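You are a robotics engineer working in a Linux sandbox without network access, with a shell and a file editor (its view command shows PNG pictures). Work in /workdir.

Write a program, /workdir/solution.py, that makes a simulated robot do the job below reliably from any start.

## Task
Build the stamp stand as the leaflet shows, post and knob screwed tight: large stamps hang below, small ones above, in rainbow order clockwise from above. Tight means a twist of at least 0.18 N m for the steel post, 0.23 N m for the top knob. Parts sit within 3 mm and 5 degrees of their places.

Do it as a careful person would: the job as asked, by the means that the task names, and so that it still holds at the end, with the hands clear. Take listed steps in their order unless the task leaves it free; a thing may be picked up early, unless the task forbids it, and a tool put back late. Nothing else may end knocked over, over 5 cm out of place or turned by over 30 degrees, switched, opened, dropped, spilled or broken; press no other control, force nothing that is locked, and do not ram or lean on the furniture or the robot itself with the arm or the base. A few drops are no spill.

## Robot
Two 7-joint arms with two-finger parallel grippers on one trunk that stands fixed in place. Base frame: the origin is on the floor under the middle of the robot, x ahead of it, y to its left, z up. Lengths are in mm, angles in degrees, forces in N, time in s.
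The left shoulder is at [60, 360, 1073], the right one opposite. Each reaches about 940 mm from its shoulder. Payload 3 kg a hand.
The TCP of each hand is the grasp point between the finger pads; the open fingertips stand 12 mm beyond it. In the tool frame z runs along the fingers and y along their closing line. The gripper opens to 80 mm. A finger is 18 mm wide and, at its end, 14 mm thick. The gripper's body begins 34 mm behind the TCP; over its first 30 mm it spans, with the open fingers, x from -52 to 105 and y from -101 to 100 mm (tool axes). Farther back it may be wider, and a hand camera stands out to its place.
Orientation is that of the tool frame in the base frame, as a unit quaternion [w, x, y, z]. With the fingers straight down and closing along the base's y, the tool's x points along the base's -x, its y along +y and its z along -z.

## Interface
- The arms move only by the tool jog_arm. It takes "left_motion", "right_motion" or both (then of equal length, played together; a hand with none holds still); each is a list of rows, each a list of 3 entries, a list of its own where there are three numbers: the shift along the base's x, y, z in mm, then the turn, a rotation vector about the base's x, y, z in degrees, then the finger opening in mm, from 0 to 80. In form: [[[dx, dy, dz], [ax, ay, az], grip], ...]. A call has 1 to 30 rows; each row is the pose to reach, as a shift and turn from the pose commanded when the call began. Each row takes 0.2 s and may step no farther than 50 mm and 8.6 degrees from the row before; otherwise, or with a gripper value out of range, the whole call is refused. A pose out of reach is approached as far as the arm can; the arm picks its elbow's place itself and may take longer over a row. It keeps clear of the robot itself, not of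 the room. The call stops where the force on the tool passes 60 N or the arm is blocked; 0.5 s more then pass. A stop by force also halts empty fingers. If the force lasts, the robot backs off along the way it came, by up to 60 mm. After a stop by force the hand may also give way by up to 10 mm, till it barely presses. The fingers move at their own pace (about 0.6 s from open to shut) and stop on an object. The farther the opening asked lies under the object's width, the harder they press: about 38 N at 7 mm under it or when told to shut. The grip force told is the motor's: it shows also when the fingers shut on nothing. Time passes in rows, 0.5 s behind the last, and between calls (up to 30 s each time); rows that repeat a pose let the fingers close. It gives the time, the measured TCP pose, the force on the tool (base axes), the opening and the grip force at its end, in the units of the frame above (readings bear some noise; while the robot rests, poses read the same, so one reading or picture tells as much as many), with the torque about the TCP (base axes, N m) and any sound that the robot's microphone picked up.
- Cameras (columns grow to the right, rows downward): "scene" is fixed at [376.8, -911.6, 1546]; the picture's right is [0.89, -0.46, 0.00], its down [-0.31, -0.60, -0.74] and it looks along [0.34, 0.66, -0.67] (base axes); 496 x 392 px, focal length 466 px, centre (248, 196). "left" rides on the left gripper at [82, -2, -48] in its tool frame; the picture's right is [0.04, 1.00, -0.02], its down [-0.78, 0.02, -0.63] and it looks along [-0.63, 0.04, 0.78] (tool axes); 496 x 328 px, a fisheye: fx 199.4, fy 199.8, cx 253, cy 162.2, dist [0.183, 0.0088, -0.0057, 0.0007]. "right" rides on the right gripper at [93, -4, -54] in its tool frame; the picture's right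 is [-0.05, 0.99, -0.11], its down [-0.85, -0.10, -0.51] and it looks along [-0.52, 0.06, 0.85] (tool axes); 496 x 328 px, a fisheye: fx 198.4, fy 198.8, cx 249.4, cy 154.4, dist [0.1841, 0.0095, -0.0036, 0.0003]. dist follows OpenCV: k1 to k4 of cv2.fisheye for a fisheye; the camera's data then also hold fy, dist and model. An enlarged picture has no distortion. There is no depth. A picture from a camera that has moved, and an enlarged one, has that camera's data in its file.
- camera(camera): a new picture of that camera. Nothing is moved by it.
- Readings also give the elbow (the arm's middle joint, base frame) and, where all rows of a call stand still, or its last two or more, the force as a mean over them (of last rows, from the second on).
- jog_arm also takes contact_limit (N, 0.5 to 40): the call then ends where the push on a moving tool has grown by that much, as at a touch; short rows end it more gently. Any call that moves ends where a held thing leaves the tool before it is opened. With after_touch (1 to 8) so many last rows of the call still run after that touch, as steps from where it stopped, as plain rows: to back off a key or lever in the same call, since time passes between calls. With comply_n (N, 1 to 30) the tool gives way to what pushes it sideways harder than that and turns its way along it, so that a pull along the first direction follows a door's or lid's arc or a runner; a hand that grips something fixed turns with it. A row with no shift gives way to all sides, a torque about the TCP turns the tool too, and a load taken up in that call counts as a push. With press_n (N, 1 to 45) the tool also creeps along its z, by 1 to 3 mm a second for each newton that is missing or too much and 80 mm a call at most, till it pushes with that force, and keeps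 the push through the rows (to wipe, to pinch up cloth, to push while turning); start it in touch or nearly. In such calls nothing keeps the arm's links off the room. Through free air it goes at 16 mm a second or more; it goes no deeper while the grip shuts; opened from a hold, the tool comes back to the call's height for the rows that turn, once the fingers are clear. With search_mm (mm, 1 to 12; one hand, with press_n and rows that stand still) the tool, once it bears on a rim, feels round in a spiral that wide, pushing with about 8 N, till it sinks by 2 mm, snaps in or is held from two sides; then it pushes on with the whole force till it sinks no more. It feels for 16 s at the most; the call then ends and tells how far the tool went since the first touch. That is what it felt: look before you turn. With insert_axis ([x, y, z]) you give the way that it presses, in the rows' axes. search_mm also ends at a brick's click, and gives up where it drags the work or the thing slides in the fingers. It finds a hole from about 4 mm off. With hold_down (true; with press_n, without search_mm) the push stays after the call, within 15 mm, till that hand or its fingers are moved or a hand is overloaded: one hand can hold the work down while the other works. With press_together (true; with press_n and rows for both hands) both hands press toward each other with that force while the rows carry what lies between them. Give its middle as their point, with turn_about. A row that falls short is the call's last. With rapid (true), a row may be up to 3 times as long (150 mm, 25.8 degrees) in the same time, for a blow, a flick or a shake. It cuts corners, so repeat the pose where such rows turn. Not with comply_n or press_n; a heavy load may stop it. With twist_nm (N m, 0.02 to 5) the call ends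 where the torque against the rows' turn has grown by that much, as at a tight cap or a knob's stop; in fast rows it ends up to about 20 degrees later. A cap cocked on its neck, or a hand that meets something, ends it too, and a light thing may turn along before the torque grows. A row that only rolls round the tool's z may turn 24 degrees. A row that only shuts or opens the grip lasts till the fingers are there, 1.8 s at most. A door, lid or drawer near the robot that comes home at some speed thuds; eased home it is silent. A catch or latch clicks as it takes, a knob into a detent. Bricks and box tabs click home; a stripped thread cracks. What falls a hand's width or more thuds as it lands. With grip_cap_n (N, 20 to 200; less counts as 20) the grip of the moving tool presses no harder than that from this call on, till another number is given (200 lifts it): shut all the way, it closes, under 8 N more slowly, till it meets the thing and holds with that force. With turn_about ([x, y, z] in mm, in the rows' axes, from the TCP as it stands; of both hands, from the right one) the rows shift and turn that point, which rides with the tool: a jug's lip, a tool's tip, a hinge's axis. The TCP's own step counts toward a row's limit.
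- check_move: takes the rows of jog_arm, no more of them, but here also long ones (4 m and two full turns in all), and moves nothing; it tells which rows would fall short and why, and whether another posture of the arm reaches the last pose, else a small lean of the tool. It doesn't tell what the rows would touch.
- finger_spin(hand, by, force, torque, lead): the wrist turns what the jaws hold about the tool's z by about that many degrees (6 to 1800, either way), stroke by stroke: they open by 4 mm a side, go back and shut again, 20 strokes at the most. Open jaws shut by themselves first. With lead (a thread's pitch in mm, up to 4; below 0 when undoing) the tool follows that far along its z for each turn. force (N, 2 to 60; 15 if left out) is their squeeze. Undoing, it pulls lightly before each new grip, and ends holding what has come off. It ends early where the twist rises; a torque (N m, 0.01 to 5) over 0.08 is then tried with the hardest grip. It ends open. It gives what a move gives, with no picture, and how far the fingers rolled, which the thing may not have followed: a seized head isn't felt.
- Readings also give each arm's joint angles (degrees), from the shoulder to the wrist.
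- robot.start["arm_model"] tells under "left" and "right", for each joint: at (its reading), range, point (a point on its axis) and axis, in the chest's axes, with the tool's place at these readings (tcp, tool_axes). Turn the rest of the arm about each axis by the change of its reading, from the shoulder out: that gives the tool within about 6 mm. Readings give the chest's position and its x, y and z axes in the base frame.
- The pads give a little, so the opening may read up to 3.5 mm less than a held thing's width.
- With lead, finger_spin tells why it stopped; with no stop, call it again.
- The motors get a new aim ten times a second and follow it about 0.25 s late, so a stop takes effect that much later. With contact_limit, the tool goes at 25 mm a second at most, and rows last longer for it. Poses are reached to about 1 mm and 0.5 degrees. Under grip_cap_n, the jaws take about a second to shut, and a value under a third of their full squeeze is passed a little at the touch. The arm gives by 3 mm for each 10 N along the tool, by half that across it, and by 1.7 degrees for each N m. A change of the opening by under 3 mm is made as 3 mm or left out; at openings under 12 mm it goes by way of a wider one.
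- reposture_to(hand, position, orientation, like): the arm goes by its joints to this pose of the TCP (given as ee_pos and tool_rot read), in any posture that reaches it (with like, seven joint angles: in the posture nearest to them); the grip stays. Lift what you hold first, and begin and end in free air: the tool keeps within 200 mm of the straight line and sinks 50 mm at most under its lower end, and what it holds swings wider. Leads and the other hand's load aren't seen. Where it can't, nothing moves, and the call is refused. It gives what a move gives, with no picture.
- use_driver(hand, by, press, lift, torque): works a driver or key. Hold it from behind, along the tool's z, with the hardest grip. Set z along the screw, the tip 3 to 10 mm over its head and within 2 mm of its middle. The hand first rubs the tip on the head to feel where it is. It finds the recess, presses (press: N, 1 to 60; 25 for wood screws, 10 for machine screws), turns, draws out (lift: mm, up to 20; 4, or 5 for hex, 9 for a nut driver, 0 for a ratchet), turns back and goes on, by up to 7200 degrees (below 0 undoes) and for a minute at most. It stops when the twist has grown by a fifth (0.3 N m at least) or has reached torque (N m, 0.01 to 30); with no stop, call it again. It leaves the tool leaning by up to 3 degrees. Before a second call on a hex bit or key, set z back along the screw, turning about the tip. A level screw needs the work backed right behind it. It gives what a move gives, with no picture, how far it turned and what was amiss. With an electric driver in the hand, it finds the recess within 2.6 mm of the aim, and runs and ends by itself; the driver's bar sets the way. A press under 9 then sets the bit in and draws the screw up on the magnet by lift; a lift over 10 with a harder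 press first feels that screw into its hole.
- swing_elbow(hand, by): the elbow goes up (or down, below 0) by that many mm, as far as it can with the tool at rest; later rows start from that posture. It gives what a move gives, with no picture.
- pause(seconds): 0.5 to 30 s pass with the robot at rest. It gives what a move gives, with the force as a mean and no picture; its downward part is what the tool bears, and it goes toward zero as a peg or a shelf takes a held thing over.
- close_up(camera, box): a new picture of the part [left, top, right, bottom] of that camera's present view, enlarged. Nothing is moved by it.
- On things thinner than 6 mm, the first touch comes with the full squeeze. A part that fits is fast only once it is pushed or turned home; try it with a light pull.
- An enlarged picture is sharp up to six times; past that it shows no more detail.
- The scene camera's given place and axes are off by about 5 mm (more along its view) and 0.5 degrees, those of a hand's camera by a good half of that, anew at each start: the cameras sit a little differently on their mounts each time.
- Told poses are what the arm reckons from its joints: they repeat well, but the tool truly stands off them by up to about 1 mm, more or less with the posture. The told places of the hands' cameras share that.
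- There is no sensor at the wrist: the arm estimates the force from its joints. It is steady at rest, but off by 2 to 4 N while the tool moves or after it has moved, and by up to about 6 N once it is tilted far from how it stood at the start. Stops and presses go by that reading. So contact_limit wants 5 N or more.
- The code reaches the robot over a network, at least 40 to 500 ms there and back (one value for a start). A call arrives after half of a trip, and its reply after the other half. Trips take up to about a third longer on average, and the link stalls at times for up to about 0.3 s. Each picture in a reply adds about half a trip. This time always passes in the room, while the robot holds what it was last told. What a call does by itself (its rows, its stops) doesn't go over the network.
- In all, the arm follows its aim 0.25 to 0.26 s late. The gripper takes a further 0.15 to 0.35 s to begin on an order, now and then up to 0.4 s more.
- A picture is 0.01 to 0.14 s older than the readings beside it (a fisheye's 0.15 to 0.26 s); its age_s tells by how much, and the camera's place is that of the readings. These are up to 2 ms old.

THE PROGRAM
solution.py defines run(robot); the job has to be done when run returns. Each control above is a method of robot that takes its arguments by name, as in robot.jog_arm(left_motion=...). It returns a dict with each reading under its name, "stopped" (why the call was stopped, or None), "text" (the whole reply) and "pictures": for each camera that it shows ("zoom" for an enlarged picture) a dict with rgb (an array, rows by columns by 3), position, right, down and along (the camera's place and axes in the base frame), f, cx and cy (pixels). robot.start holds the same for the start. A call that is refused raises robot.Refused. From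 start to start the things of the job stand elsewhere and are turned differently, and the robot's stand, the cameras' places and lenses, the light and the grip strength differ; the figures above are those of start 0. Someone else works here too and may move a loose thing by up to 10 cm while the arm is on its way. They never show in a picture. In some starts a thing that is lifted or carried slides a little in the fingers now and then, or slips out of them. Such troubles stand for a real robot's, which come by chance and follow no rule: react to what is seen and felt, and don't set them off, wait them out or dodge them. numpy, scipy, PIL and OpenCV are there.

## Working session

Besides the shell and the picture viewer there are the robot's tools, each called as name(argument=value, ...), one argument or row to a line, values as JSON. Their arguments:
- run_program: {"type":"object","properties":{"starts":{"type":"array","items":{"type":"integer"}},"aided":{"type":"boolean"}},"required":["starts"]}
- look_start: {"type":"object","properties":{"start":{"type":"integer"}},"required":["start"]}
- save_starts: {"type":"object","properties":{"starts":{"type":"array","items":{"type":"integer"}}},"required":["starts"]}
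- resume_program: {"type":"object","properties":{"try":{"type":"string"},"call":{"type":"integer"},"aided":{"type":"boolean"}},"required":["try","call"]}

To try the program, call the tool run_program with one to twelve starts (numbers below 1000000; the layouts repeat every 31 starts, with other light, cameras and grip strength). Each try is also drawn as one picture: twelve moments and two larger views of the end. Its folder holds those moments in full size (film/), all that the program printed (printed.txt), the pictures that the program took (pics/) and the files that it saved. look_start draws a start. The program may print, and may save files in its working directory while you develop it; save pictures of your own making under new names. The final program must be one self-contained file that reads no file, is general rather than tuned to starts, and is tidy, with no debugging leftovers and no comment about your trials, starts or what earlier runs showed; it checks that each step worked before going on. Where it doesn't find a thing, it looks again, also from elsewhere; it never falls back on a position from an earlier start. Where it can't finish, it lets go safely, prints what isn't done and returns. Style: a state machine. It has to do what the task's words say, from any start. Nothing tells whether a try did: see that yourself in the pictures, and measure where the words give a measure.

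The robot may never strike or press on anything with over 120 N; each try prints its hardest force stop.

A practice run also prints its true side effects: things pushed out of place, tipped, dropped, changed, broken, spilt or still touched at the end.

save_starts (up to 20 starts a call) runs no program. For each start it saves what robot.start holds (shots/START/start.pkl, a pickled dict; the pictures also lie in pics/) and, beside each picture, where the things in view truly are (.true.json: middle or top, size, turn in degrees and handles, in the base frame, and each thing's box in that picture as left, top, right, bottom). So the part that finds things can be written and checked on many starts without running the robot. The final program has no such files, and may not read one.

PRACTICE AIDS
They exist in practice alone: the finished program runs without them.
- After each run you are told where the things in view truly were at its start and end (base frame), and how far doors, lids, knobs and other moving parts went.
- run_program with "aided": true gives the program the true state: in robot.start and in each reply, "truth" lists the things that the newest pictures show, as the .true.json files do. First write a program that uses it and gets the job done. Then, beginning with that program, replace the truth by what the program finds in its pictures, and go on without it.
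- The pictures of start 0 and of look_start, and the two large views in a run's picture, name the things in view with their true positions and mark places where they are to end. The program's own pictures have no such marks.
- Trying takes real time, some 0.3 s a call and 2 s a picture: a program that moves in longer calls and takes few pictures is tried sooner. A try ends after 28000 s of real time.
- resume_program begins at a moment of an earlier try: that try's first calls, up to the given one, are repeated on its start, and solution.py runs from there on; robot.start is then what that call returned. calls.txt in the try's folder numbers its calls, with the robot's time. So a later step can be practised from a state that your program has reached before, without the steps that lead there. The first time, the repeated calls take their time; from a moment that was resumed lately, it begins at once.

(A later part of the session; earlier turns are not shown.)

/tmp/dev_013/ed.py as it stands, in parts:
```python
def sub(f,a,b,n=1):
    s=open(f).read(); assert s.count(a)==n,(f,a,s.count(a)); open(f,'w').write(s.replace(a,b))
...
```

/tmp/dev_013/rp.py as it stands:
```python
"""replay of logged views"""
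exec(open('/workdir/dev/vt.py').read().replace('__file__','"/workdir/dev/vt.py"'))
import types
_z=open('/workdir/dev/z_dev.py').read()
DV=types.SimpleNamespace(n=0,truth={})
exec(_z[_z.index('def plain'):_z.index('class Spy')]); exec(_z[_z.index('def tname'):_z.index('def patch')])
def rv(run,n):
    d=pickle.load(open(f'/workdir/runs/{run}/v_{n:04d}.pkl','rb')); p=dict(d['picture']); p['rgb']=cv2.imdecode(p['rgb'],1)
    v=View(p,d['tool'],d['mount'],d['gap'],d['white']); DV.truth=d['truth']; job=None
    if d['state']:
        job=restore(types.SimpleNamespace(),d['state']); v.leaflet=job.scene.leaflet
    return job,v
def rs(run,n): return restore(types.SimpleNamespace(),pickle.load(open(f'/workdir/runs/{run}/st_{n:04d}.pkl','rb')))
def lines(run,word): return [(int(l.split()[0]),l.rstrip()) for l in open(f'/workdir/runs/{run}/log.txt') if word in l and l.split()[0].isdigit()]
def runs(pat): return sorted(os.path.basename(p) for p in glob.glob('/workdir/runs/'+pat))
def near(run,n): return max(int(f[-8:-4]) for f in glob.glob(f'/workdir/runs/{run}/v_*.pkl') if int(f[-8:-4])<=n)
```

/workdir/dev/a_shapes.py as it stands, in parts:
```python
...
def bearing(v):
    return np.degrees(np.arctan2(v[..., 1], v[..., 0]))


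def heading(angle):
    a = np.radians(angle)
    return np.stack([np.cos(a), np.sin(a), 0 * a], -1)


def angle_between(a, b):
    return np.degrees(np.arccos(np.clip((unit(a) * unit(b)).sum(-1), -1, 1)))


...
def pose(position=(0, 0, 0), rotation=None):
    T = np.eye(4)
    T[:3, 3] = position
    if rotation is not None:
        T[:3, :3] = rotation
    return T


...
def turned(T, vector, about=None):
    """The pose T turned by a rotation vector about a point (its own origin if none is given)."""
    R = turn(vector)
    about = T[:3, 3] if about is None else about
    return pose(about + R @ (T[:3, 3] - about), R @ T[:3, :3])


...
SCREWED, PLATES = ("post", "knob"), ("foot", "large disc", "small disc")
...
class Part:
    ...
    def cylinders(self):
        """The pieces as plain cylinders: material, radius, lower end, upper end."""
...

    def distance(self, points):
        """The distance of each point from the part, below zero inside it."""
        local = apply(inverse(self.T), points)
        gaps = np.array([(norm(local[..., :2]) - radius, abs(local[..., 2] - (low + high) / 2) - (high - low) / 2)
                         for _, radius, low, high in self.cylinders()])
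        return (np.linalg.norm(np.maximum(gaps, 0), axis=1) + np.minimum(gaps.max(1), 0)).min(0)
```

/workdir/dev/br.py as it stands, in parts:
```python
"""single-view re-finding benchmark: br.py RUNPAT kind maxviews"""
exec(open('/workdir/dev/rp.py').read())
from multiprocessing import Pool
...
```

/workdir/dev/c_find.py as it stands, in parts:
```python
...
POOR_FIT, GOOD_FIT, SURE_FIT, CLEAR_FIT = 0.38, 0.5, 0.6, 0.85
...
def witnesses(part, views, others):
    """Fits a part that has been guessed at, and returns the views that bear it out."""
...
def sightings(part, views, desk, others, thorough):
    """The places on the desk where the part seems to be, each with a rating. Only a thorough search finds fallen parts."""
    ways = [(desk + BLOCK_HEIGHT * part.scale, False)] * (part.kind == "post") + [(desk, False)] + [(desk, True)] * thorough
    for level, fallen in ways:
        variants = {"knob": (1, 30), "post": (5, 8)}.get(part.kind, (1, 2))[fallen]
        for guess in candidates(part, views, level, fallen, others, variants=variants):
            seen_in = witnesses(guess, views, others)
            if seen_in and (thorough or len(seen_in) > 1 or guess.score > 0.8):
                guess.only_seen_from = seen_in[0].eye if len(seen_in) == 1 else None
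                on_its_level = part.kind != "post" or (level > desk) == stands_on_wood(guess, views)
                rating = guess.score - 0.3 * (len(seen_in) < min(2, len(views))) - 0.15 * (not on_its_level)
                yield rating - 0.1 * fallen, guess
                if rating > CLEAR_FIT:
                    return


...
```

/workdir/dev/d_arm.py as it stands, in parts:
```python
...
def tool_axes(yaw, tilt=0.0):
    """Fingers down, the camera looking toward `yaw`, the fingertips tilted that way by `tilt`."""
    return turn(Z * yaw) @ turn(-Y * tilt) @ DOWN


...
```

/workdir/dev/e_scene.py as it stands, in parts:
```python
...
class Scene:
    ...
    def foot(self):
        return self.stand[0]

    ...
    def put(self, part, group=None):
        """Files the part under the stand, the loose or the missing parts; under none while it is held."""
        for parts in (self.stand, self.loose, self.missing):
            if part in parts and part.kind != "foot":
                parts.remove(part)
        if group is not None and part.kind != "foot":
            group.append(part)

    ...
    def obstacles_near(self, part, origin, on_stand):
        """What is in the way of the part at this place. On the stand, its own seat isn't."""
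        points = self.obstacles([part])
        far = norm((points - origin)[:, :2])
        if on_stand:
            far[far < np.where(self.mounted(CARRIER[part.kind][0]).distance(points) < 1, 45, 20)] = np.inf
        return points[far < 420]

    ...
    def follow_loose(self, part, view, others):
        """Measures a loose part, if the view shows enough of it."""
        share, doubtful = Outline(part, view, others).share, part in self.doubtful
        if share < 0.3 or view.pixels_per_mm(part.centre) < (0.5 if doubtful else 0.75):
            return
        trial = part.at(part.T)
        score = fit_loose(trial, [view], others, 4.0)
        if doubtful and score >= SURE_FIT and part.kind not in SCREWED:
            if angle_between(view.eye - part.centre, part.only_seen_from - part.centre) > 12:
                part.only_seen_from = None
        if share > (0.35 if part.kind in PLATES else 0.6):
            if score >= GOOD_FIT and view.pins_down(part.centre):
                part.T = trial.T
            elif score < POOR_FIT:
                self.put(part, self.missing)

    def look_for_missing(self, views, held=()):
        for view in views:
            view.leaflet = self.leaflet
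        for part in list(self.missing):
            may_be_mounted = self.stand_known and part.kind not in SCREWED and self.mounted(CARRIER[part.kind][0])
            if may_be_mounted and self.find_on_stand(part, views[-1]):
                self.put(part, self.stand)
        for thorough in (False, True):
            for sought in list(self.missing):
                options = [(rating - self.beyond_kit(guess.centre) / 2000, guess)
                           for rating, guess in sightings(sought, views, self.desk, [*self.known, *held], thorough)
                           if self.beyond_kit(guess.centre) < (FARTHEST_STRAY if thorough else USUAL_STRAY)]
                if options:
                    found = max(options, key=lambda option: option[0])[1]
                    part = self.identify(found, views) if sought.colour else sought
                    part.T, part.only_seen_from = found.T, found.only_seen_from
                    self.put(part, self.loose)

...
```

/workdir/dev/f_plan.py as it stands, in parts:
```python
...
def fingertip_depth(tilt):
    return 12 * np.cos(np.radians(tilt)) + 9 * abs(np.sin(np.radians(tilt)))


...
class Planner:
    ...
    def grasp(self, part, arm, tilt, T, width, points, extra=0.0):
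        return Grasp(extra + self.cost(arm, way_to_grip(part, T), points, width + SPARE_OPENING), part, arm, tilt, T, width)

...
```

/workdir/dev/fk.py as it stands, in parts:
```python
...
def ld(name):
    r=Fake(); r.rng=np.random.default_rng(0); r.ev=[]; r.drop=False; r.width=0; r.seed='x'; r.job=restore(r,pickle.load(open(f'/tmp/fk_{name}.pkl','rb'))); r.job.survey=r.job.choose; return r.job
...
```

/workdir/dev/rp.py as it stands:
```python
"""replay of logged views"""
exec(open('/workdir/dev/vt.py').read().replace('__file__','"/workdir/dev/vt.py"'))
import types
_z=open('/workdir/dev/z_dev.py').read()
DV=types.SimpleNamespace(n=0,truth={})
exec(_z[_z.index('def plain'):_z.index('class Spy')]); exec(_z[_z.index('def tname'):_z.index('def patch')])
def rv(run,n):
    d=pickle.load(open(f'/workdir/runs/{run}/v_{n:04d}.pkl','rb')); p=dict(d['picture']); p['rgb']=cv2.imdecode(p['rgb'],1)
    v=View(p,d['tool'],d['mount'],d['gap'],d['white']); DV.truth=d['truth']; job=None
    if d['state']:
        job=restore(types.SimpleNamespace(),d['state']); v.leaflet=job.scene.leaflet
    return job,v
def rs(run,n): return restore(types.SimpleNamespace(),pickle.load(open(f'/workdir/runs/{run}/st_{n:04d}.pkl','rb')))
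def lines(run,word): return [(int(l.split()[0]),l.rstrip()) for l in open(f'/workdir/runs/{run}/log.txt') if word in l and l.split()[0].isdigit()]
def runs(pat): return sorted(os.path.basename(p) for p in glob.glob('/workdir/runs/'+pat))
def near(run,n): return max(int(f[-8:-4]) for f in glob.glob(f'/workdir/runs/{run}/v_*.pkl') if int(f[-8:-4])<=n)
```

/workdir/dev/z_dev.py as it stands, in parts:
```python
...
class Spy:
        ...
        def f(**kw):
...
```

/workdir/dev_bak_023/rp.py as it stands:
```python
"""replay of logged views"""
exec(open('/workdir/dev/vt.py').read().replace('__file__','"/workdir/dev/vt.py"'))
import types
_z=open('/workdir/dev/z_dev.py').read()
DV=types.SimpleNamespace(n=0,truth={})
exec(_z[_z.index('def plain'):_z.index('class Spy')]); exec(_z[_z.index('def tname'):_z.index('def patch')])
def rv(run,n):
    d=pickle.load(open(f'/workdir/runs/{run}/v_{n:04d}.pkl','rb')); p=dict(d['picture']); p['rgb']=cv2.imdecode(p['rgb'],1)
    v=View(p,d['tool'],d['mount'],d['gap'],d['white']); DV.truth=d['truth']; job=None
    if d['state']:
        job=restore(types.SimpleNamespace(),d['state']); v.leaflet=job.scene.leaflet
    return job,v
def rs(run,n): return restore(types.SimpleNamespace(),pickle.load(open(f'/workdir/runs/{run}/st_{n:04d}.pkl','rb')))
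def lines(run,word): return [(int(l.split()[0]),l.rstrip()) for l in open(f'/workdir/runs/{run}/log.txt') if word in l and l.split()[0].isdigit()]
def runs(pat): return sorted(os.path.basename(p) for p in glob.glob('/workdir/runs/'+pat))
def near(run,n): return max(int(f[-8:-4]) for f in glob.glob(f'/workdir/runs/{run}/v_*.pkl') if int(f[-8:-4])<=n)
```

```bash
cd /workdir/dev && cat > /tmp/e.py <<'EOF'
from ed import *
sub('c_find.py','''            seen_in = witnesses(guess, views, others)
            if seen_in and (thorough or len(seen_in) > 1 or guess.score > 0.8):
                guess.only_seen_from = seen_in[0].eye if len(seen_in) == 1 else None
''','''            seen_in = witnesses(guess, views, others)
            two_sided = any(guess.tells_apart(a.eye, b.eye) for a, b in itertools.combinations(seen_in, 2))
            if seen_in and (thorough or two_sided or guess.score > 0.8):
                guess.only_seen_from = None if two_sided else seen_in[0].eye
''')
sub('a_shapes.py','''    def distance(self, points):
        """The distance of each''','''    def tells_apart(self, eye, other_eye):
        """Whether the two places see the part from different sides."""
        return angle_between(eye - self.centre, other_eye - self.centre) > 12

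    def distance(self, points):
        """The distance of each''')
sub('e_scene.py','''        if doubtful and score >= SURE_FIT and part.kind not in SCREWED:
            if angle_between(view.eye - part.centre, part.only_seen_from - part.centre) > 12:
                part.only_seen_from = None
''','''        if doubtful and score >= SURE_FIT and part.kind not in SCREWED and part.tells_apart(view.eye, part.only_seen_from):
            part.only_seen_from = None
''')
sub('e_scene.py','''            for sought in list(self.missing):
                options''','''            for sought in [part for part in self.missing if thorough or part.kind not in SCREWED or self.area is None]:
                options''')
EOF
PYTHONPATH=. python3 /tmp/e.py; sed -i 's/tells_apart/shows_two_sides/g' a_shapes.py c_find.py e_scene.py
cat > /tmp/t.py <<'EOF'
exec(open('/workdir/dev/rp.py').read())
run=runs('024*start35')[0]
ns=sorted(int(f[-8:-4]) for f in glob.glob(f'/workdir/runs/{run}/v_*.pkl'))
print([n for n in ns if n>520])
for combo in ((535,539,551),(535,539,543),(535,539,543,547)):
    try: vs=[rv(run,n) for n in combo]
    except Exception as e: print(e); continue
    job=vs[0][0]; sc=job.scene; views=[v for _,v in vs]
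    k=next(p for p in sc.loose+sc.missing if p.kind=='knob'); sc.put(k,sc.missing); sc.look_for_missing(views)
    print(combo,k in sc.loose,k.centre,k.axis,k.only_seen_from)
EOF
python3 /tmp/t.py; timeout 550 python3 bf.py 2>&1 | cut -c1-200 | grep -v '^==.*missing \[\]' | head -60
```

```text
[521, 527, 533, 535, 539, 543, 547, 551, 555, 559, 561, 565, 567, 571, 573, 577, 579, 583, 585, 589, 591, 595, 597, 601, 603, 607, 609, 613, 615, 619, 621, 625, 627, 631, 633, 637, 639, 643, 645, 649, 651, 655, 657, 661, 663, 667, 669, 673, 675]
(535, 539, 551) True [764.03  45.68 764.05] [-0.73 -0.58  0.36] None
(535, 539, 543) True [765.04  45.25 764.05] [-0.75 -0.55  0.36] None
(535, 539, 543, 547) True [765.21  45.04 764.05] [-0.74 -0.57  0.36] None
True [] == 015_start0 3s missing []
         knob up [ 544. -136.  753.] e -1 joint 0.00 (1.00 1.00) (1.00 0.95) (1.00 1.00)
True [] == 015_start1 7s missing []
   FALSE large orange stamp up [ 776. -418.  740.] e 6 joint 0.00 (1.00 1.00) (1.00 1.00) (0.97 1.00)
         knob up [ 665. -319.  740.] e -1 joint 0.00 (1.00 0.89) (1.00 0.95) (0.61 0.91)
True [] == 013_start2 3s missing []
         knob up [636. 245. 756.] e -1 joint 0.00 (1.00 0.96) (1.00 0.90) (0.32 1.00)
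True [] == 013_start3 5s missing []
         knob up [539.   6. 753.] e -1 joint 0.00 (1.00 1.00) (1.00 0.92) (1.00 0.93)
True ['large purple stamp'] == 015_start4 9s missing []
         knob up [672.  60. 749.] e -1 joint 0.00 (1.00 0.95) (1.00 0.95) (1.00 0.95)
         large purple stamp up [ 389. -630.  749.] e 1 joint 0.00 (1.00 0.80)
True [] == 015_start5 5s missing []
         knob up [771.  42. 760.] e -1 joint 0.00 (1.00 0.95) (1.00 0.72) (1.00 0.94) (1.00 0.94)
True [] == 015_start6 8s missing []
         knob up [853. 291. 749.] e -1 joint 0.00 (0.78 1.00) (1.00 1.00) (0.94 0.94)
True [] == 015_start7 4s missing []
         knob up [670.  48. 759.] e -1 joint 0.00 (1.00 0.88) (1.00 0.84) (1.00 0.90)
True [] == 015_start8 9s missing []
         knob up [771.  23. 749.] e -1 joint 0.00 (0.70 0.93) (1.00 0.95) (1.00 0.89) (1.00 0.89)
True [] == 015_start9 8s missing []
         knob up [822. 167. 742.] e -1 joint 0.00 (1.00 1.00) (1.00 1.00) (0.56 0.92)
True [] == 013_start10 6s missing []
         knob up [701. 185. 745.] e -1 joint 0.00 (1.00 0.90) (1.00 0.89) (1.00 1.00)
True [] == 015_start11 4s missing []
         knob up [808.  69. 759.] e -1 joint 0.00 (1.00 1.00) (1.00 0.78) (1.00 0.95) (1.00 1.00)
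True [] == 015_start12 7s missing []
         knob up [691. 140. 752.] e -1 joint 0.00 (1.00 1.00) (1.00 0.95) (0.50 0.92)
True [] == 015_start13 9s missing []
         knob up [ 572. -315.  743.] e -1 joint 0.00 (1.00 0.53) (1.00 1.00) (1.00 0.60)
True [] == 013_start14 6s missing []
         knob up [528. -53. 750.] e -1 joint 0.00 (1.00 1.00) (1.00 0.96) (1.00 0.92)
True [] == 015_start15 5s missing []
         knob up [742. 268. 751.] e -1 joint 0.00 (1.00 1.00) (1.00 1.00)
```

```bash
cd /workdir/dev && cat fk.py | head -100; cat > /tmp/t.py <<'EOF'
import sys; sys.argv=['x']
src=open('/workdir/dev/fk.py').read()
__name__='x'
exec(src)
job=ld('k35'); 
job=job[0] if isinstance(job,tuple) else job
sc=job.scene; pl=job.planner
k=next(p for p in sc.loose if p.kind=='knob'); print(k.origin,k.axis,bearing(sc.leaflet[:3,0]), [str(p) for p in sc.stand], sc.foot.origin)
pts=sc.obstacles_near(k,k.origin,False)
for arm in job.arms:
  for lean in (0,12,-12,20,-20):
    for tilt in (-58,-48,-35,-20,0,15,30,45):
      ok=[]
      for skew in range(0,360,15):
        _,r,lo,hi=k.cylinders()[1]; p=k.origin+k.axis*(lo+hi)/2; p[2]=max(p[2],sc.desk+2+fingertip_depth(tilt)+36*abs(np.sin(np.radians(lean))))
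        T=pose(p,tool_axes(bearing(k.axis)+skew,tilt)); T=turned(T,heading(bearing(k.axis)+skew)*lean)
        g=pl.grasp(k,arm,tilt,T,2*r,pts)
        if np.isfinite(g.cost): ok.append(skew)
      if ok: print(arm.hand,lean,tilt,ok)
EOF
python3 /tmp/t.py
```

```text
"""offline planner test: fk.py first last [pdrop] [v]"""
exec(open('/workdir/dev/rp.py').read())
import time,traceback
BASE=[r for r in runs('01[123]_start*') if glob.glob(f'/workdir/runs/{r}/st_*')]
BASE=list({r.split('_')[1]:r for r in BASE}.values())
class Fake:
    class Refused(Exception): pass
    def set(s,h,T):
        q=np.roll(Rotation.from_matrix(T[:3,:3]).as_quat(),1); return {h+'_ee_pos':T[:3,3].copy(),h+'_tool_rot':q,'stopped':None}
    def check_move(s,**k): return {'text':'every row is in reach'}
    def reposture_to(s,hand,position,orientation,like):
        s.ev.append('repost'); return {hand+'_ee_pos':position,hand+'_tool_rot':orientation,'stopped':None,hand+'_joint angles':[0]*7}
    def jog_arm(s,**k):
        job=s.job; h='left' if 'left_motion' in k else 'right'; arm=job.arms[HANDS.index(h)]; rows=k[h+'_motion']
        prev=[np.zeros(3)]*2
        for r in rows:
            assert norm(np.subtract(r[0],prev[0]))<=50,'row mm'
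            d=turn_vector(turn(r[1])@turn(prev[1]).T); assert norm(d)<=8.6 or norm(d)<=24 and abs(unit(d)@arm.T[:3,2])>0.99,('row deg',d); prev=r
        row=rows[-1]; stop=None
        if job.hold is not None and s.state in('hang','set_down','mount') and s.drop and 'contact_limit' not in k and row[2]==0:
            row=rows[s.rng.integers(min(len(rows),10))]; stop='the held thing left the tool'; s.drop=False; s.ev.append('DROP '+short(job.part))
        T=pose(arm.T[:3,3]+row[0],turn(row[1])@arm.T[:3,:3])
        if job.hold is not None and 'contact_limit' in k:
            p=job.part.at(T@job.hold)
            gap=p.lowest-job.scene.desk if s.state=='set_down' else p.origin[2]-job.scene.place_of(job.part)[2,3]-6*(p.kind in SCREWED)
            if gap<0: T=shifted(T,-gap*Z); stop='force'
        return {**s.set(h,T),h+'_finger_gap':row[2] or s.width,'stopped':stop}
def short(p): return str(p).replace('large ','L').replace('small ','S').replace(' stamp','')
def free(sc,p,gap):
    pts=sc.obstacles([q for q in sc.known if str(q)==str(p)]); loc=apply(inverse(sc.leaflet),p.centre)
    return min(norm(p.centre-[60,y,1073]) for y in(360,-360))<945 and p.distance(sc.fixed).min()>1.6*gap and p.distance(pts).min()>gap and not(loc[0]>-p.radius-gap and abs(loc[1])<195) and cv2.pointPolygonTest(sc.area,tuple(p.centre[:2]),True)>-25 and all(q.distance(p.centre)>5 for q in sc.known if str(q)!=str(p))
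def look(job,*a,**k):
    sc,rng=job.scene,job.robot.rng; sc.stand_known=True
    for p in list(sc.missing):
        for i in range(999):
            Ts=resting_poses(p,True); q=p.at(shifted(Ts[rng.integers(len(Ts))],[*(p.origin[:2]+rng.normal(0,55,2)),sc.desk]))
            if free(sc,q,1): break
        p.T=q.T; p.only_seen_from=None; sc.put(p,sc.loose)
Job.look=look
def fos(sc,p,v): p.T=sc.place_of(p); return True
Scene.find_on_stand=fos; Scene.follow_lower_tier=lambda *a:None
class Outline:
    def __init__(s,*a): s.share=0
def close_on(job,part,width): job.robot.width=width; job.arm.grip(0); job.robot.drop=job.robot.rng.random()<PD*(part.kind not in PLATES)
Job.close_on=close_on
_st=Job.stroke
Job.stroke=lambda job,a,*r,**k:(1.0,True) if k and job.turns_left()<0 else _st(job,a,*r,**k)
def state(n):
    old=getattr(Job,n)
    def new(job):
        r=job.robot; r.state=n
        if V: print(n,job.part,job.arm.hand,job.arm.T[:3,3])
        if n in('set_down','move_stand'): r.ev.append(('turn' if job.stand_turn else 'SHIFT') if n[0]=='m' else 'relay '+short(job.part))
        try: return old(job)
        except Trouble as e:
            r.ev.append('!'+str(e).replace('the ',''))
            if V: print('   ',e)
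            if r.ev.count(r.ev[-1])==1: pickle.dump(plain(job),open(f"/tmp/fk_{r.seed}_{len({x for x in r.ev if x[0]=='!'})}.pkl",'wb'))
            if V==2: raise SystemExit(job)
            raise
    setattr(Job,n,new)
for n in 'choose fetch deliver set_down mount hang check move_stand remeasure inspect finish screw'.split(): state(n)
def make(seed):
    rng=np.random.default_rng(seed); run=BASE[seed%len(BASE)]; r=Fake(); r.rng=rng; r.seed=seed; r.ev=[]; r.drop=False; r.width=0
    for f in sorted(glob.glob(f'/workdir/runs/{run}/st_*')):
        d=pickle.load(open(f,'rb'))
        if d['scene']['area'] is not None: break
    job=r.job=restore(r,d); job.survey=job.choose; sc=job.scene; r.run=run
    st=[p for p in sc.loose if p.colour]
    for p,T in zip(st,[st[i].T for i in rng.permutation(12)]): p.T=T
    for p in sc.loose:
        if p.kind=='post': continue
        for i in range(30):
            q=p.at(turned(shifted(p.T,heading(rng.uniform(0,360))*rng.uniform(0,70)),Z*rng.uniform(0,360)))
            if free(sc,q,14): p.T=q.T; break
    return job
def ld(name):
    r=Fake(); r.rng=np.random.default_rng(0); r.ev=[]; r.drop=False; r.width=0; r.seed='x'; r.job=restore(r,pickle.load(open(f'/tmp/fk_{name}.pkl','rb'))); r.job.survey=r.job.choose; return r.job
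def top(job,k=0.62):
    sc=job.scene; im=np.full((int(760*k),int(1000*k),3),255,np.uint8); P=lambda p:(int((350-p[1])*k),int((1060-p[0])*k))
    C=dict(red=(255,0,0),orange=(255,140,0),yellow=(210,210,0),green=(0,170,0),blue=(0,0,255),purple=(160,0,200))
    for p in sc.fixed: cv2.circle(im,P(p),1,(190,190,190),-1)
    cv2.polylines(im,[np.array([P(p[0]) for p in sc.area])],True,(200,220,255))
    for q in sc.known+job.held():
        for p in apply(q.T,surface_points(q.kind)*q.scale): cv2.circle(im,P(p),1,C.get(q.colour,(0,0,0)),-1)
    for a in job.arms: cv2.circle(im,P(a.shoulder),int(790*k),(255,200,200)); cv2.drawMarker(im,P(a.T[:3,3]),(255,0,255))
    return im
PD=0; V=0
if __name__=='__main__':
    PD=float(sys.argv[3]); V=len(sys.argv)>4
    for seed in range(int(sys.argv[1]),int(sys.argv[2])):
        job=make(seed); t=time.time()
        try:
            with contextlib.redirect_stdout(sys.stdout if V else None): job.run()
        except Exception: traceback.print_exc()
        print(seed,job.robot.run[9:],'FAIL' if job.undone() else 'ok','%.0fs'%(time.time()-t),', '.join(k+(f' x{n}' if n>1 else '') for k,n in collections.Counter(job.robot.ev).items()),flush=True)
[777.48  52.55 758.58] [-0.76 -0.54  0.36] 1.7802224435850118 ['foot', 'large disc', 'post', 'large green stamp', 'large yellow stamp', 'large purple stamp', 'large orange stamp', 'large red stamp', 'large blue stamp', 'small disc'] [ 519.22 -200.43  749.05]
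```

```bash
cd /workdir/dev && ./mk STOP_TIME=2200 && (nohup ./fks 0 24 0.1 > /tmp/fks.out 2>&1 &)
```

```text
(no output)
```

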